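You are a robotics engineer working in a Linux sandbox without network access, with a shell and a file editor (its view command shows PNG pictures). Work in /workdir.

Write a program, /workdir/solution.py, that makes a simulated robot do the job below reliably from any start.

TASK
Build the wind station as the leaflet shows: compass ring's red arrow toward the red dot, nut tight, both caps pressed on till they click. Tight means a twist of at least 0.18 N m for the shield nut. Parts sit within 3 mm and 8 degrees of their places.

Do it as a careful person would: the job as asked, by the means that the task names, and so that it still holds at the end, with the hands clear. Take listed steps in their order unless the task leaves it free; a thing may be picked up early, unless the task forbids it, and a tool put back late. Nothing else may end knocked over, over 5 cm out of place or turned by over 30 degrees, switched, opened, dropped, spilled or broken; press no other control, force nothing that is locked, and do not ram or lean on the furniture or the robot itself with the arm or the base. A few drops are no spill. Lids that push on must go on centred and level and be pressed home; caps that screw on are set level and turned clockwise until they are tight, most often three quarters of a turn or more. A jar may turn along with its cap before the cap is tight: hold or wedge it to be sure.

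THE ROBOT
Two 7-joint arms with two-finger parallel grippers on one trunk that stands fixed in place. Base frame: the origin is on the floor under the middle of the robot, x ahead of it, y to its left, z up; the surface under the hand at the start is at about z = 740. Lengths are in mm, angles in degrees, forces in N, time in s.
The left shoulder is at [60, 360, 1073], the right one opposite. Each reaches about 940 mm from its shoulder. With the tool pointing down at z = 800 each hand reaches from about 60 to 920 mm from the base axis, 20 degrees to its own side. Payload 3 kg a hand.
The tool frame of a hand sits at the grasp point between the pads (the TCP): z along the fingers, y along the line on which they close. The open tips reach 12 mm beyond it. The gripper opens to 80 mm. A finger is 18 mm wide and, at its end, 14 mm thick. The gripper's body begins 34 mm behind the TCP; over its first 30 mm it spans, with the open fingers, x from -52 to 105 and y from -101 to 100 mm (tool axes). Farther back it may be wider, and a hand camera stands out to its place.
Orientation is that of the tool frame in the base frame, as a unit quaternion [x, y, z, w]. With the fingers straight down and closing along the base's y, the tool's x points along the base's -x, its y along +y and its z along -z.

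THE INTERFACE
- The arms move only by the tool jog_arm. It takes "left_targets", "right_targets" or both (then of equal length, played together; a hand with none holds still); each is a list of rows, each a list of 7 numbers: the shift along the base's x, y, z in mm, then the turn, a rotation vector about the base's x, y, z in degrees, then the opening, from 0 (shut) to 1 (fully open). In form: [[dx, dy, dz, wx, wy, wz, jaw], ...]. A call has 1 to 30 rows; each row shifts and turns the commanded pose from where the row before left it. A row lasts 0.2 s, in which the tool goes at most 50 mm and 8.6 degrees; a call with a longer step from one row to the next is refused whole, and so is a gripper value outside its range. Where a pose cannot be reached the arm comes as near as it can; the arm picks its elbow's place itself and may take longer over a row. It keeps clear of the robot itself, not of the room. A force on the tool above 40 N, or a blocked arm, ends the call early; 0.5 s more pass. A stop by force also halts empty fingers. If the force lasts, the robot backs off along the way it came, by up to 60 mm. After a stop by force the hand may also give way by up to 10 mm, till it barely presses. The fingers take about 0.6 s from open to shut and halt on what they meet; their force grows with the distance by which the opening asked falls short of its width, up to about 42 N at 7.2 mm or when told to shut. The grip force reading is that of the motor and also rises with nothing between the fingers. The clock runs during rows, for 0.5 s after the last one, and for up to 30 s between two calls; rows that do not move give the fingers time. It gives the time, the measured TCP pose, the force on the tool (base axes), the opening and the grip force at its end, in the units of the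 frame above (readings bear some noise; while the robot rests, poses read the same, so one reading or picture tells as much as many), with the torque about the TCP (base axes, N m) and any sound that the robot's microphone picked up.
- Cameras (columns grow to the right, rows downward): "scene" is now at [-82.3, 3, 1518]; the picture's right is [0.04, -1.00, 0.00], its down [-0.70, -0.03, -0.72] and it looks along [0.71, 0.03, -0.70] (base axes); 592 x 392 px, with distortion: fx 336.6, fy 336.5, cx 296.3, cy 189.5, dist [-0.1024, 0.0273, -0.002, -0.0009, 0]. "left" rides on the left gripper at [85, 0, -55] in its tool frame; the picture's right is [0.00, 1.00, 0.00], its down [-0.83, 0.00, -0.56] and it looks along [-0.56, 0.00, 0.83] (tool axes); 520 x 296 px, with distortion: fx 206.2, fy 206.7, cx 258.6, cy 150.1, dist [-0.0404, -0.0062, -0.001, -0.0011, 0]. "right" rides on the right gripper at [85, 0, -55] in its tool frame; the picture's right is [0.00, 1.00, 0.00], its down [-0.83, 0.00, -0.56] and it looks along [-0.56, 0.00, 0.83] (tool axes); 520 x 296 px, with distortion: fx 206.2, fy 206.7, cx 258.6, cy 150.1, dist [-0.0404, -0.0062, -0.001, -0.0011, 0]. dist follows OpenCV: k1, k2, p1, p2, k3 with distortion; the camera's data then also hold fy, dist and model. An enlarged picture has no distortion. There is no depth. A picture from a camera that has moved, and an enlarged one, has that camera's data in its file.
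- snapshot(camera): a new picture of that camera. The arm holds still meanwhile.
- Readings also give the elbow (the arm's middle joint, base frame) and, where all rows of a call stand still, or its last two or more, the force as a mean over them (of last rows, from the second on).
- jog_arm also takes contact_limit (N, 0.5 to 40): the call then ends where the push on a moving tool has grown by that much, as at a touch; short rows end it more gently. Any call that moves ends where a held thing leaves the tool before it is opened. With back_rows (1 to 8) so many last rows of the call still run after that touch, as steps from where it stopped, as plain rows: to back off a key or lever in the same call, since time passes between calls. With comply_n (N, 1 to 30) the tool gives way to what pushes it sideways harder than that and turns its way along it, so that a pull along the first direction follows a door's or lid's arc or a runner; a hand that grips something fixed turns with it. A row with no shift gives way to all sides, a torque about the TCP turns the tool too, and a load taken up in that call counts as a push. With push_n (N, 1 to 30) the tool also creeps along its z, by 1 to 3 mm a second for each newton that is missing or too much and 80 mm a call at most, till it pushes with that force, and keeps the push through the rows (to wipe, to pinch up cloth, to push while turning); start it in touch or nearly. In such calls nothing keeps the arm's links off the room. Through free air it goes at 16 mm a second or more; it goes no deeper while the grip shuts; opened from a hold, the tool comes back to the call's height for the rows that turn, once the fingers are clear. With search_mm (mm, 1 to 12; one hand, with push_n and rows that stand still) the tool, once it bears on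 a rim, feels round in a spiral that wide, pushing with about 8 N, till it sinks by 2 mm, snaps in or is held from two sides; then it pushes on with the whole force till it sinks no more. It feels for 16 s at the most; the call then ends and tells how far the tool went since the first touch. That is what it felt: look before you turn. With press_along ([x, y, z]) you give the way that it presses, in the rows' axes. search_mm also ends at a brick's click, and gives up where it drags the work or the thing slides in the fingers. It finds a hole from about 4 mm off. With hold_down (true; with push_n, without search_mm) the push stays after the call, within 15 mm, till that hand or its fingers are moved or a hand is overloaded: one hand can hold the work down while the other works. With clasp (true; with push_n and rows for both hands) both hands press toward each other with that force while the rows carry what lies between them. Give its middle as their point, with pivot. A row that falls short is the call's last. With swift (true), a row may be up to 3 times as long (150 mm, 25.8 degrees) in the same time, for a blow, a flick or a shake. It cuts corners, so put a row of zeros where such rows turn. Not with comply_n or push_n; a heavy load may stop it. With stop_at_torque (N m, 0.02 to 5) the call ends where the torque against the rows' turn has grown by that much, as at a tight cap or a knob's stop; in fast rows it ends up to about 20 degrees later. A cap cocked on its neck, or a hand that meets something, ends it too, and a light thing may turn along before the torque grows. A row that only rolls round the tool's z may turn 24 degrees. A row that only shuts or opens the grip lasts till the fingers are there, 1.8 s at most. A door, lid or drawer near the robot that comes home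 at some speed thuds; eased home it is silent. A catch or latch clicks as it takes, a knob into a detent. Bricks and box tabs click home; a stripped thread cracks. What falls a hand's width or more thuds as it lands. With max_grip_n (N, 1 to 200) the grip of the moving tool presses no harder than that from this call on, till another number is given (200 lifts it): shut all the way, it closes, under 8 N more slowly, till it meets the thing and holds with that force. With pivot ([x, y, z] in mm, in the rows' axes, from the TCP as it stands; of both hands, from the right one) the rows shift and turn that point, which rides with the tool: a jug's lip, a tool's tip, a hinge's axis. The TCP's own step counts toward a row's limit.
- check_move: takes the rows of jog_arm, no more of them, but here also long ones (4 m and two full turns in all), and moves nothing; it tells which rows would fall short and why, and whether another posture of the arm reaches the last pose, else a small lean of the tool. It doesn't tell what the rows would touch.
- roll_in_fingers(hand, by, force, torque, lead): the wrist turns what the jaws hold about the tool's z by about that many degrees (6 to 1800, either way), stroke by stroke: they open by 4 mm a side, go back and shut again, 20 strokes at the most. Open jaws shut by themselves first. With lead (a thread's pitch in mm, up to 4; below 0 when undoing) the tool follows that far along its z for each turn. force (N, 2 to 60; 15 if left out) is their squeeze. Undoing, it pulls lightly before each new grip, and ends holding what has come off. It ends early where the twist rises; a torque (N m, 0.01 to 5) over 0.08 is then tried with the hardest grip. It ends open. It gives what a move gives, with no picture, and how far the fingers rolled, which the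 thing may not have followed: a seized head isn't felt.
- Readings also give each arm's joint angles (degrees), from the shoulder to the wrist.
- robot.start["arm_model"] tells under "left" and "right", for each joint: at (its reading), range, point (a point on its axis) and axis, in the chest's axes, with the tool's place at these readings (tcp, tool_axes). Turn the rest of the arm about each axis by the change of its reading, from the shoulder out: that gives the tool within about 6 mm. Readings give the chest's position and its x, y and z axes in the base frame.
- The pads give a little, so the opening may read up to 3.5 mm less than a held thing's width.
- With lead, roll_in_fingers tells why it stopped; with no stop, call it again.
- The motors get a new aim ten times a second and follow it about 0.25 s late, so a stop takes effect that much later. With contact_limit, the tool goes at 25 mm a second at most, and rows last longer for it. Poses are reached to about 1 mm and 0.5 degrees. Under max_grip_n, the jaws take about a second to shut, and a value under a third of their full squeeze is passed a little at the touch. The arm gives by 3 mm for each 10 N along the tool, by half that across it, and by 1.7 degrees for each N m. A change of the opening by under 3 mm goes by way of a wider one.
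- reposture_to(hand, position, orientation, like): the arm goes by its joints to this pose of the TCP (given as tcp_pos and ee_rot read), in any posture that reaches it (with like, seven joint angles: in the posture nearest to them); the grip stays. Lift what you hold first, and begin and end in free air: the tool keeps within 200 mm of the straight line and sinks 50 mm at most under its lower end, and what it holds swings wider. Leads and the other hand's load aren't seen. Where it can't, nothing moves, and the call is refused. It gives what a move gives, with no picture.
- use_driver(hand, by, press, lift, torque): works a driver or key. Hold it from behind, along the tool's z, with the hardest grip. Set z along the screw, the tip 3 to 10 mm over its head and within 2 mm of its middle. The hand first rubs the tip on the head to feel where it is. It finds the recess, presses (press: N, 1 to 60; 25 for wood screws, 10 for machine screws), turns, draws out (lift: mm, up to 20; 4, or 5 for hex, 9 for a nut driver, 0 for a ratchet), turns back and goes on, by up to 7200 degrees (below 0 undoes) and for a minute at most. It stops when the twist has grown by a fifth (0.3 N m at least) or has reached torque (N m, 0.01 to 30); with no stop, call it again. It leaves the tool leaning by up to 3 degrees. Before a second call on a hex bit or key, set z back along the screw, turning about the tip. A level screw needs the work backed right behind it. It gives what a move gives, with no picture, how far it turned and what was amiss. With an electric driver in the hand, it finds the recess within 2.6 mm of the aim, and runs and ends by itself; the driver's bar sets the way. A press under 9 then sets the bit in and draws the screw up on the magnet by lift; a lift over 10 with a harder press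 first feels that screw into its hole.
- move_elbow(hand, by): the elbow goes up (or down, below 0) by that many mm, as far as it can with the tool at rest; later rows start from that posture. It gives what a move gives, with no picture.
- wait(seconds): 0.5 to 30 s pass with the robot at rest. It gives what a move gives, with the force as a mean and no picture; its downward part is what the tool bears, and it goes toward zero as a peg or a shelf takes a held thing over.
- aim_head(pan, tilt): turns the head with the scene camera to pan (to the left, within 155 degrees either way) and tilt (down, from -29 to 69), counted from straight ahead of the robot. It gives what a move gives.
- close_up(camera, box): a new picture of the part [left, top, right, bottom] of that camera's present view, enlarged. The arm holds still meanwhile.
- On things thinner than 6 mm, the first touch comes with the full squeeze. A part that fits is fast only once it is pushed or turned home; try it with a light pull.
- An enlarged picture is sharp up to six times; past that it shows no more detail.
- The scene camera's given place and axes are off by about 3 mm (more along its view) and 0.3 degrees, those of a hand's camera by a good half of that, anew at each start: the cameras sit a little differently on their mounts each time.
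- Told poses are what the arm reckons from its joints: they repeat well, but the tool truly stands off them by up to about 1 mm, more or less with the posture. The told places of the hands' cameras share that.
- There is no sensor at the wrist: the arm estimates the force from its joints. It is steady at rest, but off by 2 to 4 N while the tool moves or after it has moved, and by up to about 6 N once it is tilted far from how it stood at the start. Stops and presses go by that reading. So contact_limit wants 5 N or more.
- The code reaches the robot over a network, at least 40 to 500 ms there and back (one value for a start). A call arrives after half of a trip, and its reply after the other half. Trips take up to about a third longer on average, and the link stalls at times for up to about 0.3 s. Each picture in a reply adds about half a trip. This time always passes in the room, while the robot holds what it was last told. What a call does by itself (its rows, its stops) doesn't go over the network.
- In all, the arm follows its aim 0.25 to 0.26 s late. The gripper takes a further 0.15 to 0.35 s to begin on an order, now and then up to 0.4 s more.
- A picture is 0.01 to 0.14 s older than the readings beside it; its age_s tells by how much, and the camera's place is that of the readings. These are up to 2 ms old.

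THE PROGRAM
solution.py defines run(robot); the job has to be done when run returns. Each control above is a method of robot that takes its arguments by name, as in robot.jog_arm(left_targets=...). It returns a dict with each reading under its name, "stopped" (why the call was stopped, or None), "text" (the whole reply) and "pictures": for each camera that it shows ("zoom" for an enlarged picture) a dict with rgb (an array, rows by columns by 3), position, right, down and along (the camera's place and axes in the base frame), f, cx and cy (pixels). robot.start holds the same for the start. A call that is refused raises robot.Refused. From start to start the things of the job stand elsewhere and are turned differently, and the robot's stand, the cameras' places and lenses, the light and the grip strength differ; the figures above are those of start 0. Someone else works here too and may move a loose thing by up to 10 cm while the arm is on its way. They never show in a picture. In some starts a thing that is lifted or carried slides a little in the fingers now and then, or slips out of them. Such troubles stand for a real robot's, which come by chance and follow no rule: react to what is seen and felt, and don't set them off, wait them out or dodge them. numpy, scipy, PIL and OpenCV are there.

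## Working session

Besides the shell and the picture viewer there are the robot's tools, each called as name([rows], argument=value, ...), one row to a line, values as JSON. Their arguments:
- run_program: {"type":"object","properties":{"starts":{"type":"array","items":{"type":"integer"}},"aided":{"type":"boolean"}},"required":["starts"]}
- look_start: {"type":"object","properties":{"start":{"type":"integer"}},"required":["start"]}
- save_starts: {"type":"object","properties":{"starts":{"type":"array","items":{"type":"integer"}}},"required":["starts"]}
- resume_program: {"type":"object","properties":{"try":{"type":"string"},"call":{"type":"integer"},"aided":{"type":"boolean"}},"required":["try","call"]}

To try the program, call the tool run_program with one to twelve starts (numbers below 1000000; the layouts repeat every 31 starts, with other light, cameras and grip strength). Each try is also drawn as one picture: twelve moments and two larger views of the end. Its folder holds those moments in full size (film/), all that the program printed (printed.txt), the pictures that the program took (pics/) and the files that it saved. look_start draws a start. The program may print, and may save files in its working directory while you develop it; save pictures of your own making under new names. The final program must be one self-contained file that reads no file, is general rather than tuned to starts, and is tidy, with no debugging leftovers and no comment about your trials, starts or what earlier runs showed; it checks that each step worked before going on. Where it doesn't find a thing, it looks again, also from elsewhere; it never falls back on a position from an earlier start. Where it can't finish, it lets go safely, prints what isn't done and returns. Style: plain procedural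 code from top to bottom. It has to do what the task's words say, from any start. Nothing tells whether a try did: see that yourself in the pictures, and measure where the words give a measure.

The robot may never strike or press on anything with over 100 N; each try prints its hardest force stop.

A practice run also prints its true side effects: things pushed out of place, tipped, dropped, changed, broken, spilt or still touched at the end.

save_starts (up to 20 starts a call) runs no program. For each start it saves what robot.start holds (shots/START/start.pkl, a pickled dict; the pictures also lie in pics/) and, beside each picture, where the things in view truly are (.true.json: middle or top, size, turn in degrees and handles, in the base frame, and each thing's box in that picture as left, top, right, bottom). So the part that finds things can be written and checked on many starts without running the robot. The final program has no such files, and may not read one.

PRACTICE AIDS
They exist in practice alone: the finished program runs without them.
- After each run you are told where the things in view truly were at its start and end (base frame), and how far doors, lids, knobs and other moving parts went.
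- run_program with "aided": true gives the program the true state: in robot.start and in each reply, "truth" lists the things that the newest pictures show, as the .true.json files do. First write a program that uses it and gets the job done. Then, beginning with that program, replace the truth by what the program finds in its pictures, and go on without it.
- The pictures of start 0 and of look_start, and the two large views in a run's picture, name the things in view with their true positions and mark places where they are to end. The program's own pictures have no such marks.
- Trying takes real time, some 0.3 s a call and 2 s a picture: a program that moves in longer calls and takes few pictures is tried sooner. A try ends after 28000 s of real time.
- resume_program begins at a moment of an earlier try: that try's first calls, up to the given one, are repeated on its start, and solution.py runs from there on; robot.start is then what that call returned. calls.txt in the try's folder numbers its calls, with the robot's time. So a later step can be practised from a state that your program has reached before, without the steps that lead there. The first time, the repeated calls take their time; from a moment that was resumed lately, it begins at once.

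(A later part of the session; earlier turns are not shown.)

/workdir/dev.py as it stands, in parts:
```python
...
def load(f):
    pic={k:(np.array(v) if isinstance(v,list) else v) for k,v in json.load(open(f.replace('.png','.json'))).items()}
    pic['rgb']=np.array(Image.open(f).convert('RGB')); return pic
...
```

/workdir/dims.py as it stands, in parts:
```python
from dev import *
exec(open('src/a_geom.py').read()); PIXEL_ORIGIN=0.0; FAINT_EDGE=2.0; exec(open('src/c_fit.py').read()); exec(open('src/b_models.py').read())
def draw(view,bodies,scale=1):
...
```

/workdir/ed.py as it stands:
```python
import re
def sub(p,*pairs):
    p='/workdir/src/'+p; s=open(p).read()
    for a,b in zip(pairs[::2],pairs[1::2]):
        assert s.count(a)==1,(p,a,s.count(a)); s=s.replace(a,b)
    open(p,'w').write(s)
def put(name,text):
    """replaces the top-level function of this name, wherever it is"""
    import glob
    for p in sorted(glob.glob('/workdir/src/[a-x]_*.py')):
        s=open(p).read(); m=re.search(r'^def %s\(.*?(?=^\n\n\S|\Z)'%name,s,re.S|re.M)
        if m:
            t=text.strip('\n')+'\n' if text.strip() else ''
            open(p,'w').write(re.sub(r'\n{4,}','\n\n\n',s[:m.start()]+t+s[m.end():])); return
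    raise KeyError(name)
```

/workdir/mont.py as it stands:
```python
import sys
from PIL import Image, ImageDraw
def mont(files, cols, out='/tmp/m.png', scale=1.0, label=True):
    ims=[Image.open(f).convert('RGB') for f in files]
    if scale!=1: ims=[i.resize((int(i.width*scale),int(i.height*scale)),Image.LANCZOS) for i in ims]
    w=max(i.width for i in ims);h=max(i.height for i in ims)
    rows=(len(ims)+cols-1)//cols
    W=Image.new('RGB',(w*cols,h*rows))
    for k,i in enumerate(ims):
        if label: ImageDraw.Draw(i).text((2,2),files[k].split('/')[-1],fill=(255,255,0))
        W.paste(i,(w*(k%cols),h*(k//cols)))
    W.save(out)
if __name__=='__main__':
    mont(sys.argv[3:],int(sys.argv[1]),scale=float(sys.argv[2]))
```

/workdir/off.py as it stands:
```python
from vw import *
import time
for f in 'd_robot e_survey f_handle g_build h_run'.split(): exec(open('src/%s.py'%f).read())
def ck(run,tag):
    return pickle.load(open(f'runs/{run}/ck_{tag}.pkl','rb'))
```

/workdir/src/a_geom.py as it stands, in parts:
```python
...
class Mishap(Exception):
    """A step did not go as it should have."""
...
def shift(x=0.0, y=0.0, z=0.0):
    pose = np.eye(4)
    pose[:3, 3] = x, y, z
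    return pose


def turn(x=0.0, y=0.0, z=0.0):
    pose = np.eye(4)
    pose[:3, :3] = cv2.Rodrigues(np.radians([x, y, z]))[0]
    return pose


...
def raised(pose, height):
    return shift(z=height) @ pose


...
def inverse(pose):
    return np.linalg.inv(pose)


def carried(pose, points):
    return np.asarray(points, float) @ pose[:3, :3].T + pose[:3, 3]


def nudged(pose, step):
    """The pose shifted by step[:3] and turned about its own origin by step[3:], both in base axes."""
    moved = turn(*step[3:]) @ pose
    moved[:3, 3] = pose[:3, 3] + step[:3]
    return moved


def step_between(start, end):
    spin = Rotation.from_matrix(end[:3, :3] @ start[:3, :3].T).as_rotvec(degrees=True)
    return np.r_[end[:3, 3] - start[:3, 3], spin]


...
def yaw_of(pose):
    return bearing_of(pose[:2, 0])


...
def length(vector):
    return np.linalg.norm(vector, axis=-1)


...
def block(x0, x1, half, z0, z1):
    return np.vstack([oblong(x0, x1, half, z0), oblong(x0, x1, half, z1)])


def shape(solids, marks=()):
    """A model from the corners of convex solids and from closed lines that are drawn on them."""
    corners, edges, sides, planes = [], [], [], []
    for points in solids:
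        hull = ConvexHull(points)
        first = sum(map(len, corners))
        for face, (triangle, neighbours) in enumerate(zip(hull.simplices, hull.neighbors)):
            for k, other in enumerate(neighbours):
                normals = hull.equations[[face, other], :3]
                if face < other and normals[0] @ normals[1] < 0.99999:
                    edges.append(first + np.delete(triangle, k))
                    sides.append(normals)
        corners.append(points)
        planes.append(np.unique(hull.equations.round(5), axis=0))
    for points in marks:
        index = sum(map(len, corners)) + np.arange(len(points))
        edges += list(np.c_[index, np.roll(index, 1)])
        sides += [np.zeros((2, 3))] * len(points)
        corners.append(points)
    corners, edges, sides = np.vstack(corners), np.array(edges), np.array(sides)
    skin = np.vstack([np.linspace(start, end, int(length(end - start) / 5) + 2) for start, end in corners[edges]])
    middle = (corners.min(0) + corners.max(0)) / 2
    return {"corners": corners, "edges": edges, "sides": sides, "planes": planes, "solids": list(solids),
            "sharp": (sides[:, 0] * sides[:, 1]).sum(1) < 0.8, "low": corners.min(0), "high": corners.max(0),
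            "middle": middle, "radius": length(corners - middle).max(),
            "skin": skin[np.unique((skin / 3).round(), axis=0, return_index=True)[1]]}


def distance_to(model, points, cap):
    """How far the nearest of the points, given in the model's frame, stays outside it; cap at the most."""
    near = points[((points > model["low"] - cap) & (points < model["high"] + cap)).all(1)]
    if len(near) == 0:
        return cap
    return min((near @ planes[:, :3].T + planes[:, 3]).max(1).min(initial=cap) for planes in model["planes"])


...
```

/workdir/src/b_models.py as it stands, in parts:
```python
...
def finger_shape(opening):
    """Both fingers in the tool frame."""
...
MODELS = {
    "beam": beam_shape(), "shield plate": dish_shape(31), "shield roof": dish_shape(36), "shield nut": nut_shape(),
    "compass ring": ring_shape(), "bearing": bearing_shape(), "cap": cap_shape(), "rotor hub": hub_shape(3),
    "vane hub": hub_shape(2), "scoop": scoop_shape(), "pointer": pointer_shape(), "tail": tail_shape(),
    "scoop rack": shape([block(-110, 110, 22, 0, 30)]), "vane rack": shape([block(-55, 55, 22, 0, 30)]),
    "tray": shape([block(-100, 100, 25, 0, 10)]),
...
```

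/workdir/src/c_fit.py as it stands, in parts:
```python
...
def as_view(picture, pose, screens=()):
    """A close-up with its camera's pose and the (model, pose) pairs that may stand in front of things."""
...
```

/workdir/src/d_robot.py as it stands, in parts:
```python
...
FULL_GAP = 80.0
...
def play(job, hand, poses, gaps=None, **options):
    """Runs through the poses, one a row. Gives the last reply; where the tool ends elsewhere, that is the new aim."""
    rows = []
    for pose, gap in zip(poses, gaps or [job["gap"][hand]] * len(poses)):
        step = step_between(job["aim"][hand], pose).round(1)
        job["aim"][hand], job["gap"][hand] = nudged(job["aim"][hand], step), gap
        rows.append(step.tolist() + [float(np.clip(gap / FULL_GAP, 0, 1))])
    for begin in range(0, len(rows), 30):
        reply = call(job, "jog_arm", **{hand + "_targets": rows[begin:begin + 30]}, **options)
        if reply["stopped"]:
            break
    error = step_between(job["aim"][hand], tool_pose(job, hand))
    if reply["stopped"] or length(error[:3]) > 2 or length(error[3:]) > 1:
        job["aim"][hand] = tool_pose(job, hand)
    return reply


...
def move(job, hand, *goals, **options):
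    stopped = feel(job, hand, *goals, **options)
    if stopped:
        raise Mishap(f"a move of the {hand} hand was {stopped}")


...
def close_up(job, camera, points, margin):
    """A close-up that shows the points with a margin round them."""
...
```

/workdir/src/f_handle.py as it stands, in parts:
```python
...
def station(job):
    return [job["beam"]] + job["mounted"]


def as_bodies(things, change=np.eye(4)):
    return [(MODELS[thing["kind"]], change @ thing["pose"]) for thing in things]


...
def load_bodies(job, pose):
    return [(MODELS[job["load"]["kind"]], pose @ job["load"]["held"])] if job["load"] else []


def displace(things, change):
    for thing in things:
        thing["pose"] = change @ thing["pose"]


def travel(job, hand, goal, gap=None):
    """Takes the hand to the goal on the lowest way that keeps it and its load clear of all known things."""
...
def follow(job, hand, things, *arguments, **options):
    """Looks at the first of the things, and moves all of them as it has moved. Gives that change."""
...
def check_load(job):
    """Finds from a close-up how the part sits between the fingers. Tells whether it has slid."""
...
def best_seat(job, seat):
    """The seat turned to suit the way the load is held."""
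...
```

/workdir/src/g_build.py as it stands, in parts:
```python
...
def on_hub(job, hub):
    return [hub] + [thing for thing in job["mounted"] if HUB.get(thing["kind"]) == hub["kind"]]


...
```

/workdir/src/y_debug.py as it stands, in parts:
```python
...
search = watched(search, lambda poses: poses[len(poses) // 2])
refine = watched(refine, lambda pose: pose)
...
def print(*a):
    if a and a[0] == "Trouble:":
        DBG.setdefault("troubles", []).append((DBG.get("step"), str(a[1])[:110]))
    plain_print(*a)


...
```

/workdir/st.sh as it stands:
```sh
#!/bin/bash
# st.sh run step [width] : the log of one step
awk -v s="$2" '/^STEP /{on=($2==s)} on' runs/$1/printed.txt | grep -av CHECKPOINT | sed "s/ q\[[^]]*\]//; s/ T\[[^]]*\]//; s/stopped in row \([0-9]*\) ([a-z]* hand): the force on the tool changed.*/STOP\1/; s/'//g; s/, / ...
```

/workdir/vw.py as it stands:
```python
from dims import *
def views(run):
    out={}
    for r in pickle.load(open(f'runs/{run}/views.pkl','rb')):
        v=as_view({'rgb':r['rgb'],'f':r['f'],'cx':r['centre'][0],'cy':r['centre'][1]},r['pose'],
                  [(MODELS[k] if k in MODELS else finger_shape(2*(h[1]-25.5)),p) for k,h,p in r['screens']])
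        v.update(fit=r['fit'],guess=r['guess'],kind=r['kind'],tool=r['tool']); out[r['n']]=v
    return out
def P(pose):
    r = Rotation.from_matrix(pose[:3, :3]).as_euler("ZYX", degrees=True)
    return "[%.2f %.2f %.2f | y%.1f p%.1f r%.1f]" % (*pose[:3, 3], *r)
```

```bash
cd /workdir && grep -a "FIT.*beam\|^STEP\|PART\|first touch" runs/017_start32/printed.txt | cut -c1-110 | head -n 24; ./st.sh 017_start32 4 130 | sed -n '33,42p'; python3 - <<'E'
import pickle
T=pickle.load(open('/workdir/runs/017_start32/truth.pkl','rb'))
print(T[5] if T else T)
E
./st.sh 017_start5 4 130 | grep -a "PLAN\|FIT" | head -n 4; python3 mont.py 3 1 runs/017_start32/f0{20,25,26,28,29}.jpg runs/017_start35/f052.jpg; echo; for r in runs/017_*; do echo -n "${r##*start}:"; awk '/^STEP /{s=$2} /first touch/{printf " %s%s%s%s",s,$(NF-2),$(NF-1),$NF}' $r/printed.txt | cut -c1-200; echo; done
```

```text
   FIT 6 beam 0.80 [829.77 -30.16 740.00 | y-90.0 p0.0 r0.0] d=[-6.7, -1.1, 0.0, 0.0, 0.0, -0.6] none
   FIT 7 beam 0.79 [829.78 -30.09 740.89 | y-90.0 p0.0 r0.0] d=[0.0, 0.1, 0.9, 0.0, 0.0, -0.0] none
   FIT 8 beam 0.79 [829.78 -30.09 740.89 | y-90.0 p0.0 r0.0] d=[0.0, 0.1, 0.9, 0.0, 0.0, -0.0] none
STEP 1 mount ['right', 'shield plate']
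   FIT 10 beam 0.70 [829.80 -30.11 740.89 | y-90.4 p0.0 r0.0] d=[0.0, -0.0, 0.0, 0.0, 0.0, -0.4] none
        >> the right tool went since the first touch: [0.5, 0.5, 0.0]
PART [0.5, 1.0, -0.5, -0.1, 0.2, -0.1]
STEP 2 mount ['right', 'shield plate']
   FIT 15 beam 0.64 [829.64 -29.96 740.89 | y-90.5 p0.0 r0.0] d=[-0.2, 0.1, 0.0, 0.0, 0.0, -0.0] none
PART [0.0, 0.2, -0.4, -0.1, 0.4, -0.0]
STEP 3 mount ['right', 'shield plate']
   FIT 20 beam 0.66 [829.53 -34.68 740.89 | y-90.4 p0.0 r0.0] d=[-0.1, -4.7, 0.0, 0.0, 0.0, 0.1] none
        >> the right tool went since the first touch: [0.6, 4.5, -50.0]
PART [0.6, 5.3, -0.6, 0.4, -0.4, 0.2]
STEP 4 mount ['right', 'shield roof']
   FIT 25 beam 0.65 [829.51 -36.14 740.89 | y-90.5 p0.0 r0.0] d=[-0.0, -1.5, 0.0, 0.0, 0.0, -0.1] none
        >> the right tool went since the first touch: [-3.3, -11.0, -1.8]
        >> the right tool went since the first touch: [-11.2, -0.1, -8.4]
        >> the right tool went since the first touch: [-8.5, -3.7, -3.6]
        >> the right tool went since the first touch: [0.7, -1.0, -0.4]
PART [-22.0, -16.1, 12.1, 2.6, -1.6, 13.0]
   FIT 28 beam 0.64 [829.68 -35.81 740.89 | y-90.4 p0.0 r0.0] d=[0.2, 0.3, 0.0, 0.0, 0.0, 0.0] none
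        >> the right tool went since the first touch: [-0.4, 5.9, -31.9]
PART [-0.2, 5.8, -0.0, 0.0, 0.0, 0.2]
FIT 28 beam 0.64 [829.68 -35.81 740.89 | y-90.4 p0.0 r0.0] d=[0.2,0.3,0.0,0.0,0.0,0.0] none
257.2 r [829.6,-36.3,891.2] F[0.6,0.2,0.5] w17.7 g24  
FIT 29 shield roof 0.14 [-12.69 1.08 22.98 | y0.2 p-28.3 r180.0] d=[0.3,1.1,-0.0,0.0,-0.1,0.0] none
FIT 30 shield roof 0.71 [-1.13 -0.17 23.33 | y0.1 p9.6 r-179.6] d=[11.8,-0.1,0.3,0.3,37.8,-0.0] none
263.4 r [824.8,-37.3,888.0] F[0.9,1.9,-0.5] w17.7 g25  
FIT 31 shield roof 0.64 [-0.91 -0.15 23.24 | y0.1 p9.9 r-179.6] d=[0.2,0.0,-0.1,0.1,0.3,-0.1] none
FIT 32 shield roof 0.66 [-1.46 -0.23 23.63 | y0.1 p9.4 r-179.5] d=[-0.3,-0.1,0.3,0.2,-0.2,-0.1] none
GOAL [824.96 -37.07 842.63 | y-165.5 p9.9 r179.6]
265.8 r [824.6,-37.5,877.3] F[0.9,0.8,0.9] w17.6 g25 {cl9} 
266.8 r [824.6,-37.5,877.4] F[1.0,0.8,1.4] w17.7 g25  
(17.8, 3, [{'name': 'spindle bearing', 'centre': [596.0, 71.0, 753.0], 'size': [22.0, 21.0, 7.0], 'yaw': -85.0, 'tilt': 0, 'foot_top_z': [750.0, 757.0]}, {'name': 'spindle bearing', 'centre': [600.0, 21.0, 753.0], 'size': [22.0, 21.0, 7.0], 'yaw': -85.0, 'tilt': 0, 'foot_top_z': [750.0, 757.0]}, {'name': 'rotor hub', 'centre': [613.0, 167.0, 752.0], 'size': [58.0, 67.0, 24.0], 'yaw': -85.0, 'tilt': 0, 'foot_top_z': [740.0, 764.0]}, {'name': 'wind scoop', 'centre': [665.0, 311.0, 775.0], 'size': [74.0, 26.0, 43.0], 'yaw': 83.0, 'tilt': 3, 'foot_top_z': [751.0, 798.0]}, {'name': 'wind scoop', 'centre': [740.0, 302.0, 775.0], 'size': [74.0, 26.0, 43.0], 'yaw': 83.0, 'tilt': 3, 'foot_top_z': [751.0, 798.0]}, {'name': 'wind scoop', 'centre': [814.0, 292.0, 775.0], 'size': [74.0, 26.0, 43.0], 'yaw': 83.0, 'tilt': 3, 'foot_top_z': [751.0, 798.0]}, {'name': 'compass ring', 'centre': [629.0, -180.0, 745.0], 'size': [58.0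, 53.0, 10.0], 'yaw': -53.0, 'tilt': 0, 'foot_top_z': [740.0, 750.0]}, {'name': 'vane hub', 'centre': [772.0, -390.0, 752.0], 'size': [68.0, 18.0, 24.0], 'yaw': -59.0, 'tilt': 0, 'foot_top_z': [740.0, 764.0]}, {'name': 'vane tail', 'centre': [928.0, -333.0, 785.0], 'size': [77.0, 13.0, 60.0], 'yaw': -59.0, 'tilt': 3, 'foot_top_z': [753.0, 817.0]}, {'name': 'vane pointer', 'centre': [870.0, -354.0, 768.0], 'size': [54.0, 13.0, 26.0], 'yaw': -59.0, 'tilt': 3, 'foot_top_z': [754.0, 783.0]}, {'name': 'shield plate', 'centre': [731.0, 72.0, 751.0], 'size': [62.0, 59.0, 23.0], 'yaw': -84.0, 'tilt': 0, 'foot_top_z': [740.0, 763.0]}, {'name': 'shield plate', 'centre': [731.0, -25.0, 751.0], 'size': [62.0, 59.0, 23.0], 'yaw': -81.0, 'tilt': 0, 'foot_top_z': [740.0, 763.0]}, {'name': 'shield plate', 'centre': [736.0, -115.0, 751.0], 'size': [62.0, 59.0, 23.0], 'yaw': -90.0, 'tilt': 0, 'foot_top_z': [740.0, 763.0]}, {'name': 'shield roof', 'centre': [690.0, -293.0, 751.0], 'size': [72.0, 68.0, 23.0], 'yaw': -91.0, 'tilt': 0, 'foot_top_z': [740.0, 763.0]}, {'name': 'spindle cap', 'centre': [604.0, -28.0, 758.0], 'size': [21.0, 21.0, 16.0], 'yaw': -85.0, 'tilt': 0, 'foot_top_z': [750.0, 766.0]}, {'name': 'spindle cap', 'centre': [609.0, -78.0, 758.0], 'size': [21.0, 21.0, 16.0], 'yaw': -85.0, 'tilt': 0, 'foot_top_z': [750.0, 766.0]}])
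PLAN right shield roof 8.0 [757.62 -272.60 765.85 | y0.0 p-28.0 r180.0] [829.99 -30.66 843.80 | y14.6 p-28.0 r180.0]
FIT 24 shield roof 0.77 [758.64 -271.91 739.52 | y0.0 p0.0 r0.0] d=[1.7,0.7,-0.5,0.0,0.0,0.0] none
PLAN right shield roof 7.9 [722.18 -209.57 765.85 | y15.0 p-28.0 r180.0] [829.99 -30.66 843.80 | y14.6 p-28.0 r180.0]
FIT 28 shield roof 0.80 [723.50 -209.13 739.61 | y0.0 p0.0 r0.0] d=[2.0,0.6,-0.4,0.0,0.0,0.0] none

10: 2[0.4,0.8,-0.2]

11: 9[-0.4,0.3,0.0] 14[1.2,0.5,-13.8]

2:
31: 2[-0.5,-0.4,0.0] 8[-0.7,-0.5,0.2] 9[0.3,-0.2,-0.1]

32: 1[0.5,0.5,0.0] 3[0.6,4.5,-50.0] 4[-3.3,-11.0,-1.8] 4[-11.2,-0.1,-8.4] 4[-8.5,-3.7,-3.6] 4[0.7,-1.0,-0.4] 4[-0.4,5.9,-31.9]

34: 1[-0.6,-0.2,0.0]

35: 3[-0.8,-0.3,0.0] 4[-0.2,-0.6,-14.2] 7[2.3,0.7,-1.7] 7[0.1,0.0,-0.6] 7[-0.1,-0.1,-0.2] 7[0.1,-0.1,-0.1] 7[-8.6,-1.6,-1.9] 7[0.6,-0.1,-0.2] 7[-0.3,0.0,-0.4] 7[-0.1,-0.1,-0.1] 7[4.4,-0.2,0.0] 7[-1.5,-3.

5:
6: 19[1.2,2.0,-13.8]

7: 1[-0.7,-0.5,0.0] 3[-0.3,-0.3,-32.2]

8: 4[0.1,5.0,-32.0]

9:
```

View /tmp/m.png

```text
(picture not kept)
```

```bash
cd /workdir && cp -r src src_017 && python3 - <<'E'
from ed import *
sub('a_geom.py','''"planes": planes, "solids": list(solids),
''','''"planes": planes, "solids": solids, "marks": marks,
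''','''def distance_to(''','''def assembly(bodies):
    """One model of several (model, pose) pairs, in the frame of the first."""
    back = inverse(bodies[0][1])
    return shape(*([carried(back @ pose, points) for model, pose in bodies for points in model[key]]
                   for key in ("solids", "marks")))


def distance_to(''')
sub('d_robot.py','''        step = step_between(job["aim"][hand], pose).round(1)
        job["aim"][hand], job["gap"][hand] = nudged(job["aim"][hand], step), gap
        rows.append(step.tolist() + [float(np.clip(gap / FULL_GAP, 0, 1))])
''','''        step = step_between(job["aim"][hand], pose)
        count = int(max(length(step[:3]) / 49, length(step[3:]) / 8.5)) + 1
        step = (step / count).round(1)
        job["aim"][hand], job["gap"][hand] = nudged(job["aim"][hand], count * step), gap
        rows += [step.tolist() + [float(np.clip(gap / FULL_GAP, 0, 1))]] * count
''')
put('line_up','''
def find_pin(job, hand, seat):
    """Moves the station to where a close-up shows the pin of the seat. Gives that change."""
    beam = job["beam"]["pose"]
    post = carried(inverse(beam), seat[:3, 3])[0]
    view = close_up(job, hand, carried(beam, block(post - 12, post + 12, 12, 70, 108)), 10)
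    view["screens"] += load_bodies(job, view["tool"])
    pose, support = search(assembly(as_bodies(station(job))), [beam], view, 8, (5, 5, 0, 0, 0, 0))
    if support < 0.33:
        raise Mishap("the base is not where it was")
    view["screens"] += as_bodies(job["mounted"], shift(z=-1.2))
    change = refine(MODELS["beam"], pose, [view], (1, 1, 0, 0, 0, 0.3), 0.8)[0] @ inverse(beam)
    displace(station(job), change)
    return change


def line_up(job, seat, top, hub):
    """Carries the load to just over the top of its pin or socket. Gives the seat as the camera sees it."""
    hand = job["load"]["hand"]
    over = raised(seat @ inverse(job["load"]["held"]), top + 16)
    travel(job, hand, shift(*carried(turn(z=yaw_of(over)), [-20, -32, 12] if hub else [-48, 0, 0])) @ over)
    if hub:
        seat = follow(job, hand, on_hub(job, hub), 3, (1, 1, 0, 0, 0, 5), range(-15, 16, 3)) @ seat
    else:
        seat = find_pin(job, hand, seat) @ seat
    for _ in range(3):
        move(job, hand, raised(seat @ inverse(job["load"]["held"]), top + 13), stride=20)
        if not check_load(job):
            break
        seat = best_seat(job, seat)
    return seat
''')
E
cat > d21.py <<'E'
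from off import *
import re,glob
for run in sorted(glob.glob('runs/017_*')):
    run=run[5:]; V=None; step=0; o=[]
    raw={r['n']:r for r in pickle.load(open(f'runs/{run}/views.pkl','rb'))}
    for line in open(f'runs/{run}/printed.txt',errors='ignore'):
        if line.startswith('STEP'): step=int(line.split()[1])
        m=re.match(r'\s+FIT (\d+) beam',line)
        if m and step and step!=6:
            r=raw[int(m[1])]; job=ck(run,'%02d'%step)
            v=as_view({'rgb':r['rgb'],'f':r['f'],'cx':r['centre'][0],'cy':r['centre'][1]},r['pose'],[(MODELS[k] if k in MODELS else finger_shape(2*(h[1]-25.5)),p) for k,h,p in r['screens'][:2]])
            displace(station(job),shift(*np.random.uniform(-1.5,1.5,2))@r['guess']@inverse(job['beam']['pose'])); t=time.time()
            pose,q=search(assembly(as_bodies(station(job))),[job['beam']['pose']],v,8,(5,5,0,0,0,0))
            v['screens']+=as_bodies(job['mounted'],shift(z=-1.2))
            p2,q2=refine(MODELS['beam'],pose,[v],(1,1,0,0,0,.3),.8)
            o.append('%d:%.2f/%.1f/%.1f'%(step,q,length((p2-pose)[:2,3]),length((p2-r['fit'])[:2,3])))
    print(run[9:],' '.join(o),'t%.1f'%(time.time()-t))
E
python3 d21.py; python3 -c "
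import pickle
s=pickle.load(open('shots/0/start.pkl','rb')); m=s['arm_model']['left']
for k in m: print(k,m[k])
print(s['arm_model']['right']['range'])"
```

```text
10 1:0.61/0.0/0.2 2:0.78/0.1/1.8 3:0.69/0.6/0.0 4:0.80/0.0/0.0 5:0.61/0.4/0.1 7:0.76/0.1/0.0 8:0.80/0.1/0.0 9:0.66/0.3/0.0 10:0.55/0.2/0.1 11:0.69/0.3/0.0 12:0.70/0.2/0.0 13:0.77/0.3/0.0 t0.8
11 1:0.64/0.1/0.0 2:0.63/0.5/0.0 3:0.85/0.1/0.0 4:0.72/0.5/0.0 5:0.71/0.4/0.1 7:0.79/0.3/0.0 8:0.63/0.2/0.0 9:0.66/0.0/0.0 10:0.63/0.1/0.0 11:0.56/0.2/0.0 12:0.65/0.2/0.0 13:0.56/0.3/0.0 t1.0
2 1:0.67/0.1/0.0 2:0.70/0.4/0.0 3:0.80/0.2/0.0 4:0.77/0.3/0.0 5:0.67/0.2/0.0 7:0.73/0.0/0.0 8:0.66/0.1/0.0 9:0.66/0.5/0.0 10:0.64/0.2/0.0 11:0.58/0.6/0.0 12:0.72/0.0/0.0 13:0.63/0.3/0.0 t0.8
31 1:0.51/0.1/0.9 2:0.56/0.3/0.1 3:0.74/0.1/1.5 4:0.57/0.2/1.0 5:0.26/0.1/2.2 7:0.55/1.0/0.3 8:0.62/0.1/0.8 9:0.50/0.2/1.6 10:0.45/0.3/0.7 11:0.59/0.1/0.9 12:0.42/0.4/1.1 13:0.70/0.4/0.1 t0.9
32 1:0.53/0.0/0.5 2:0.64/0.4/0.0 3:0.82/0.0/4.8 4:0.76/0.2/6.0 4:0.75/0.2/5.6 t0.3
34 1:0.74/0.0/0.0 2:0.90/0.1/0.0 3:0.75/0.1/0.0 4:0.89/0.1/0.0 5:0.65/0.1/0.0 7:0.72/0.2/0.0 8:0.78/0.1/0.0 9:0.69/0.6/0.0 10:0.55/0.4/0.1 11:0.74/0.3/0.0 12:0.69/0.1/0.0 13:0.66/0.1/0.0 t0.8
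35 1:0.66/0.1/0.0 2:0.66/0.5/0.0 3:0.71/0.4/0.0 4:0.83/0.1/0.0 5:0.60/0.1/0.0 7:0.68/0.3/0.1 7:0.69/0.3/0.0 7:0.71/0.4/0.0 7:0.75/0.2/0.0 8:0.70/0.3/0.0 9:0.76/0.4/0.0 10:0.57/0.3/0.1 11:0.70/0.2/0.0 12:0.61/0.5/0.3 13:0.75/0.4/0.0 t0.8
5 1:0.65/0.0/0.1 2:0.67/0.3/0.2 3:0.84/0.0/0.1 4:0.81/0.3/0.0 5:0.71/0.1/0.1 7:0.79/0.1/0.0 8:0.80/0.2/0.0 9:0.57/0.0/0.0 10:0.57/0.2/0.0 11:0.77/0.2/0.0 12:0.75/0.2/0.0 13:0.60/0.3/0.0 t1.2
6 1:0.66/0.1/0.0 2:0.78/0.3/0.0 3:0.77/0.3/0.0 4:0.81/0.1/0.0 5:0.70/0.1/0.2 7:0.79/0.1/0.0 8:0.86/0.1/0.0 9:0.62/0.5/0.1 10:0.67/0.1/0.0 11:0.80/0.4/0.0 12:0.69/0.1/0.0 13:0.64/0.3/0.0 t1.1
7 1:0.71/0.0/0.4 2:0.82/0.0/0.2 3:0.63/0.6/0.2 4:0.65/0.5/0.0 5:0.58/0.2/0.0 7:0.79/0.6/1.4 8:0.78/0.3/1.1 9:0.51/0.3/0.0 10:0.66/0.2/0.0 11:0.73/0.1/0.5 12:0.57/0.3/0.0 13:0.68/0.7/0.1 t0.8
8 1:0.63/0.1/0.0 2:0.79/0.2/0.0 3:0.85/0.3/0.1 4:0.78/0.1/4.9 5:0.70/0.2/0.2 7:0.79/0.5/0.0 8:0.71/0.4/0.0 9:0.44/0.3/0.0 10:0.43/0.3/0.9 11:0.65/0.6/0.1 12:0.65/0.2/0.0 13:0.47/0.3/1.6 t0.9
9 1:0.64/0.1/0.0 2:0.82/0.2/0.0 3:0.87/0.1/0.0 4:0.80/0.3/0.0 5:0.68/0.3/0.1 7:0.81/0.1/0.0 8:0.88/0.1/0.0 9:0.66/0.2/0.0 10:0.67/0.1/0.0 11:0.83/0.4/0.0 12:0.77/0.1/0.0 13:0.74/0.5/0.0 t0.8
at [19.63, -0.04, 4.26, 126.32, -0.03, 53.75, 23.87]
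range [[-164.0, 164.0], [-99.0, 99.0], [-164.0, 164.0], [6.0, 174.0], [-164.0, 164.0], [-33.0, 179.0], [-209.0, 119.0]]
point [[60.0, 360.0, 0.0], [60.0, 360.0, 0.0], [59.8, 360.1, 316.0], [135.2, 326.7, 316.1], [462.9, 181.6, 155.3], [462.9, 181.6, 155.3], [543.3, 146.0, 48.3]]
axis [[0.0, 0.0, -1.0], [0.3359, 0.9419, 0.0], [0.0006, -0.0002, -1.0], [0.4049, 0.9143, 0.0], [-0.7371, 0.3264, 0.5918], [0.4052, 0.9142, 0.0004], [0.0004, -0.0006, 1.0]]
slides [False, False, False, False, False, False, False]
tcp [543.3, 146.0, -51.7]
tool_axes [[-1.0, 0.0007, 0.0004], [0.0007, 1.0, 0.0006], [-0.0004, 0.0006, -1.0]]
[[-164.0, 164.0], [-99.0, 99.0], [-164.0, 164.0], [6.0, 174.0], [-164.0, 164.0], [-33.0, 179.0], [-209.0, 119.0]]
```

```bash
cd /workdir; f() { awk -v s=$2 '/^STEP /{on=($2==s)} on && /FIT .* beam/{printf "runs/017_start'$1'/f%03d.jpg\n",$2; exit}' runs/017_start$1/printed.txt; }; python3 mont.py 3 1 $(f 31 3) $(f 31 5) $(f 31 9) $(f 31 12) $(f 8 13) $(f 7 7); python3 - <<'E'
from off import *
for s in (31,8,7,34):
    V=views(f'017_start{s}'); print(s,np.percentile([v['faint'] for v in V.values()],[10,50,90]).round(1))
E
```

```text
31 [1.1 1.2 1.4]
8 [1.6 1.8 1.9]
7 [1.2 1.4 1.9]
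34 [1.3 1.7 1.8]
```

View /tmp/m.png

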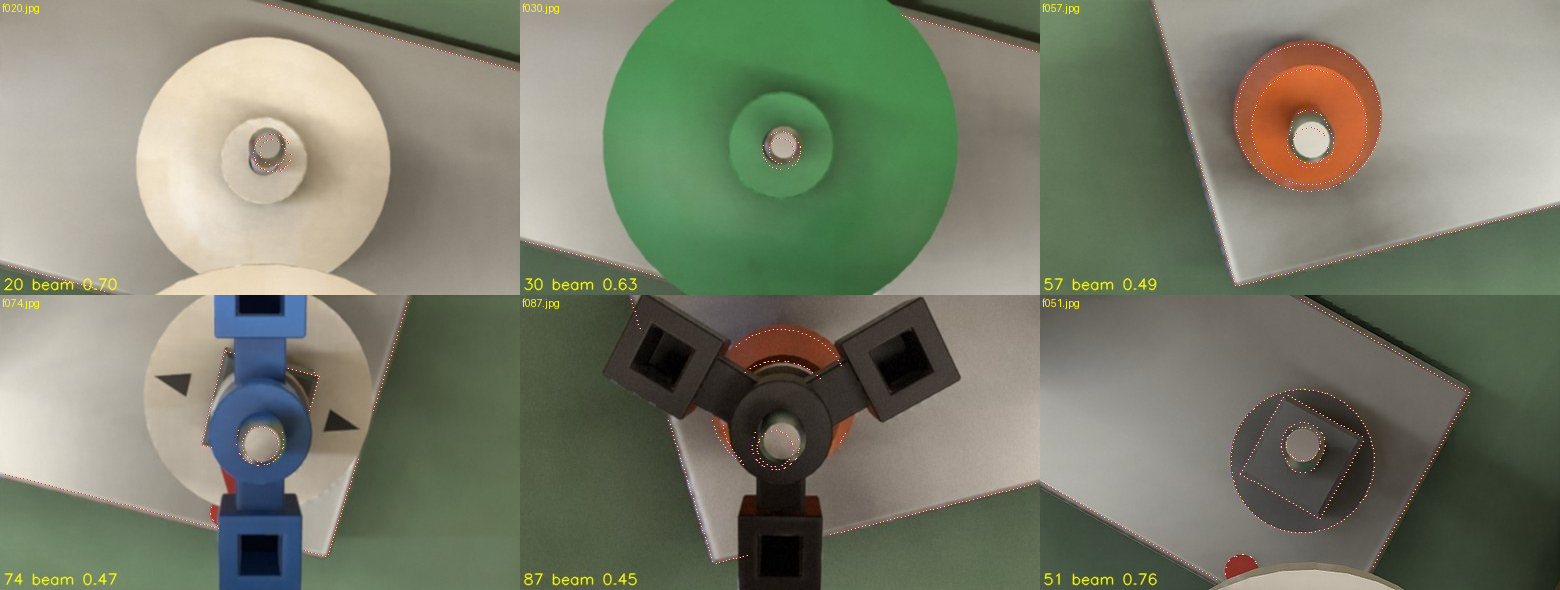

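```bash
cd /workdir && ls && wc -l src/* && cat src/a_geom.py src/b_models.py
```

```text
build.py
d1.py
d10.py
d11.py
d12.py
d13.py
d14.py
d15.py
d16.py
d17.py
d18.py
d19.py
d2.py
d20.py
d21.py
d3.py
d4.py
d5.py
d6.py
d7.py
d8.py
d9.py
dev.py
dims.py
e.py
e0.py
e1.py
ed.py
ex.py
explib.py
lg.sh
mock.py
mont.py
off.py
pics
runs
shots
solution.py
src
src_017
st.sh
start0
t1.py
vw.py
x.pkl
xb.pkl
  168 src/a_geom.py
   98 src/b_models.py
  171 src/c_fit.py
  195 src/d_robot.py
  157 src/e_survey.py
  299 src/f_handle.py
  236 src/g_build.py
   54 src/h_run.py
  159 src/y_debug.py
 1537 total
"""Builds the wind station in the order of the leaflet.

Every part has a small model made of convex solids. The head camera finds the parts by colour, the hand
cameras fit the models' edges to close-ups, and the hands lean outward so that they reach the far posts.
Lengths are in mm, angles in degrees, poses are 4 x 4 matrices in the base frame.
"""
import functools
import itertools

import cv2
import numpy as np
from scipy.spatial import ConvexHull
from scipy.spatial.transform import Rotation

TABLE, TABLE_FRONT = 740.0, 550.0


class Mishap(Exception):
    """A step did not go as it should have."""


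# ---------------------------------------------------------------- poses

def shift(x=0.0, y=0.0, z=0.0):
    pose = np.eye(4)
    pose[:3, 3] = x, y, z
    return pose


def turn(x=0.0, y=0.0, z=0.0):
    pose = np.eye(4)
    pose[:3, :3] = cv2.Rodrigues(np.radians([x, y, z]))[0]
    return pose


def about(point, angle):
    """A turn round the upright line through the point."""
    return shift(*point) @ turn(z=angle) @ shift(*-point)


def raised(pose, height):
    return shift(z=height) @ pose


def at_level(pose, z):
    return raised(pose, max(z - pose[2, 3], 0))


def upright(pose):
    return shift(*pose[:3, 3]) @ turn(z=yaw_of(pose))


def inverse(pose):
    return np.linalg.inv(pose)


def carried(pose, points):
    return np.asarray(points, float) @ pose[:3, :3].T + pose[:3, 3]


def nudged(pose, step):
    """The pose shifted by step[:3] and turned about its own origin by step[3:], both in base axes."""
    moved = turn(*step[3:]) @ pose
    moved[:3, 3] = pose[:3, 3] + step[:3]
    return moved


def step_between(start, end):
    spin = Rotation.from_matrix(end[:3, :3] @ start[:3, :3].T).as_rotvec(degrees=True)
    return np.r_[end[:3, 3] - start[:3, 3], spin]


def wrapped(angle, period=360.0):
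    return (angle + period / 2) % period - period / 2


def bearing_of(vector):
    return np.degrees(np.arctan2(vector[1], vector[0]))


def yaw_of(pose):
    return bearing_of(pose[:2, 0])


def tilt_of(pose):
    return np.degrees(np.arccos(np.clip(pose[2, 2], -1, 1)))


def length(vector):
    return np.linalg.norm(vector, axis=-1)


# ---------------------------------------------------------------- shapes

def circle(radius, z, sides=40):
    angle = np.arange(sides) * 2 * np.pi / sides
    return np.c_[radius * np.cos(angle), radius * np.sin(angle), np.full(sides, float(z))]


def lathe(*profile):
    return np.vstack([circle(radius, z) for radius, z in profile])


def oblong(x0, x1, half, z):
    return np.array([[x0, -half, z], [x1, -half, z], [x1, half, z], [x0, half, z]], float)


def square(half, z, x=0.0):
    return oblong(x - half, x + half, half, z)


def block(x0, x1, half, z0, z1):
    return np.vstack([oblong(x0, x1, half, z0), oblong(x0, x1, half, z1)])


def shape(solids, marks=()):
    """A model from the corners of convex solids and from closed lines that are drawn on them."""
    corners, edges, sides, planes = [], [], [], []
    for points in solids:
        hull = ConvexHull(points)
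        first = sum(map(len, corners))
        for face, (triangle, neighbours) in enumerate(zip(hull.simplices, hull.neighbors)):
            for k, other in enumerate(neighbours):
                normals = hull.equations[[face, other], :3]
                if face < other and normals[0] @ normals[1] < 0.99999:
                    edges.append(first + np.delete(triangle, k))
                    sides.append(normals)
        corners.append(points)
        planes.append(np.unique(hull.equations.round(5), axis=0))
    for points in marks:
        index = sum(map(len, corners)) + np.arange(len(points))
        edges += list(np.c_[index, np.roll(index, 1)])
        sides += [np.zeros((2, 3))] * len(points)
        corners.append(points)
    corners, edges, sides = np.vstack(corners), np.array(edges), np.array(sides)
    skin = np.vstack([np.linspace(start, end, int(length(end - start) / 5) + 2) for start, end in corners[edges]])
    middle = (corners.min(0) + corners.max(0)) / 2
    return {"corners": corners, "edges": edges, "sides": sides, "planes": planes, "solids": solids, "marks": marks,
            "sharp": (sides[:, 0] * sides[:, 1]).sum(1) < 0.8, "low": corners.min(0), "high": corners.max(0),
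            "middle": middle, "radius": length(corners - middle).max(),
            "skin": skin[np.unique((skin / 3).round(), axis=0, return_index=True)[1]]}


def assembly(bodies):
    """One model of several (model, pose) pairs, in the frame of the first."""
    back = inverse(bodies[0][1])
    return shape(*([carried(back @ pose, points) for model, pose in bodies for points in model[key]]
                   for key in ("solids", "marks")))


def distance_to(model, points, cap):
    """How far the nearest of the points, given in the model's frame, stays outside it; cap at the most."""
    near = points[((points > model["low"] - cap) & (points < model["high"] + cap)).all(1)]
    if len(near) == 0:
        return cap
    return min((near @ planes[:, :3].T + planes[:, 3]).max(1).min(initial=cap) for planes in model["planes"])


def clearance(movers, bodies, cap=10.0):
    """The least room between two lists of (model, pose); below zero where they overlap."""
    for mover, place in movers:
        for model, pose in bodies:
            apart = length(carried(place, mover["middle"]) - carried(pose, model["middle"]))
            if apart < mover["radius"] + model["radius"] + cap:
                relative = inverse(pose) @ place
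                cap = min(cap, distance_to(model, carried(relative, mover["skin"]), max(cap, 0)),
                          distance_to(mover, carried(inverse(relative), model["skin"]), max(cap, 0)))
    return cap

# ---------------------------------------------------------------- the kit

POST_X = 135.0
SOCKET_X, SOCKET_Z = 25.5, 17.9
PEG = 13.2


def dish_shape(radius):
    return shape([lathe((radius - 0.6, 0), (radius, 2.3), (9.5, 9.3)), lathe((9.5, 9.3), (9.5, 23))],
                 [circle(3.2, 23)])


def nut_shape():
    return shape([lathe((8, 0), (8, 6)), lathe((14.7, 6), (14.7, 15), (14.0, 16))], [circle(3.2, 16)])


def ring_shape():
    arrows = [np.array([[14, -8, 10], [28, 0, 10], [14, 8, 10]], float)]
    arrows += [carried(turn(z=angle), [[18, -3, 10], [27, 0, 10], [18, 3, 10]]) for angle in (90, 180, 270)]
    return shape([lathe((29, 0), (29, 10))], [square(11.25, 10)] + arrows)


def bearing_shape():
    return shape([lathe((11, 0), (11, 6.4), (10.5, 7))], [circle(radius, 7) for radius in (9, 6.1, 4.2)])


def cap_shape():
    return shape([lathe((10.5, 0), (10.5, 11.9), (7, 14.3), (3, 15.7))])


def hub_shape(arms):
    solids, marks = [lathe((9.35, 0), (9.35, 23.9))], [circle(4.15, 23.9)]
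    for angle in np.arange(arms) * 360 / arms:
        solids += [carried(turn(z=angle), block(SOCKET_X - 8.35, SOCKET_X + 8.35, 8.35, 0, SOCKET_Z)),
                   carried(turn(z=angle), block(0, SOCKET_X, 5, 0, 13.7))]
        marks.append(carried(turn(z=angle), square(4.35, SOCKET_Z, SOCKET_X)))
    return shape(solids, marks)


def arm_shape(solids, marks=()):
    """A part that plugs into a hub: a square head over a peg, and whatever reaches out from it along x."""
    return shape([block(-6.4, 6.4, 6.4, 0, 11), block(-4, 4, 4, -PEG, 0)] + solids, marks)


def scoop_shape():
    cup = shift(45.8, 0, 5.3) @ turn(x=-90)
    return arm_shape([block(0, 28, 2.45, 3, 8), carried(cup, lathe((20.85, 3.15), (8.8, -16.2), (0.5, -18.5)))])


def pointer_shape():
    axis = shift(z=5.5) @ turn(y=90)
    return arm_shape([carried(axis, lathe((3, 6.4), (3, 24))),
                      carried(axis, lathe((5.8, 24), (5.8, 32.2), (0.5, 48.5)))])


def tail_shape():
    fin = ((6.4, 2.9), (6.4, 10.5), (61.6, 0), (70.5, 44.4), (46.7, 44.4))
    return arm_shape([np.array([[x, y, z] for y in (-1.5, 1.5) for x, z in fin])])


def beam_shape():
    spindle = lathe((4, 66), (4, 105.8), (3, 108))
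    left = [lathe((20.3, 24), (19.5, 34), (13, 65.5)), spindle]
    right = [lathe((20, 24), (20, 38)), block(-11, 11, 11, 38, 65), spindle]
    middle = [block(-168.5, 168.5, 43, 0, 22.8), lathe((14, 24), (14, 30)), lathe((3, 30), (3, 114.8), (2, 116))]
    return shape(middle + [solid - [POST_X, 0, 0] for solid in left] + [solid + [POST_X, 0, 0] for solid in right],
                 [circle(5, 24) + [POST_X, -37, 0]])


@functools.lru_cache
def finger_shape(opening):
    """Both fingers in the tool frame."""
    arc = np.radians([0, 22.5, 45, 67.5, 90])
    profile = [(8.75, -5.35)] + list(zip(4.45 + 4.3 * np.cos(arc), 7.7 + 4.3 * np.sin(arc)))
    halves = [[(x, y, z) for x, z in profile for y in layer] for layer in ((0, 9.2), (9.2, 14.1))]
    halves.append([(8.75, 8, -5.35), (8.75, 14.6, -5.35), (10, 17.5, -22.9), (10, 25.5, -22.9)])
    return shape([np.array([[flip * x, side * (opening / 2 + y), z] for x, y, z in half for flip in (1, -1)])
                  for half in halves for side in (1, -1)])


def hand_shape():
    """The gripper's body, its camera and the wrist in the tool frame."""
    body = np.vstack([oblong(-15, 15, 92, -34), oblong(-20, 20, 101, -42), oblong(-32, 32, 101, -100)])
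    stalk = np.array([[x, y, z] for y in (-16, 16) for x, z in ((78, -62), (78, -82), (30, -88), (30, -100))], float)
    return shape([body, stalk, block(76, 110, 16, -82, -47), block(-52, -27, 17, -82, -43),
                  block(-50, 50, 50, -250, -100)])


HAND = hand_shape()
MODELS = {
    "beam": beam_shape(), "shield plate": dish_shape(31), "shield roof": dish_shape(36), "shield nut": nut_shape(),
    "compass ring": ring_shape(), "bearing": bearing_shape(), "cap": cap_shape(), "rotor hub": hub_shape(3),
    "vane hub": hub_shape(2), "scoop": scoop_shape(), "pointer": pointer_shape(), "tail": tail_shape(),
    "scoop rack": shape([block(-110, 110, 22, 0, 30)]), "vane rack": shape([block(-55, 55, 22, 0, 30)]),
    "tray": shape([block(-100, 100, 25, 0, 10)]),
}
```

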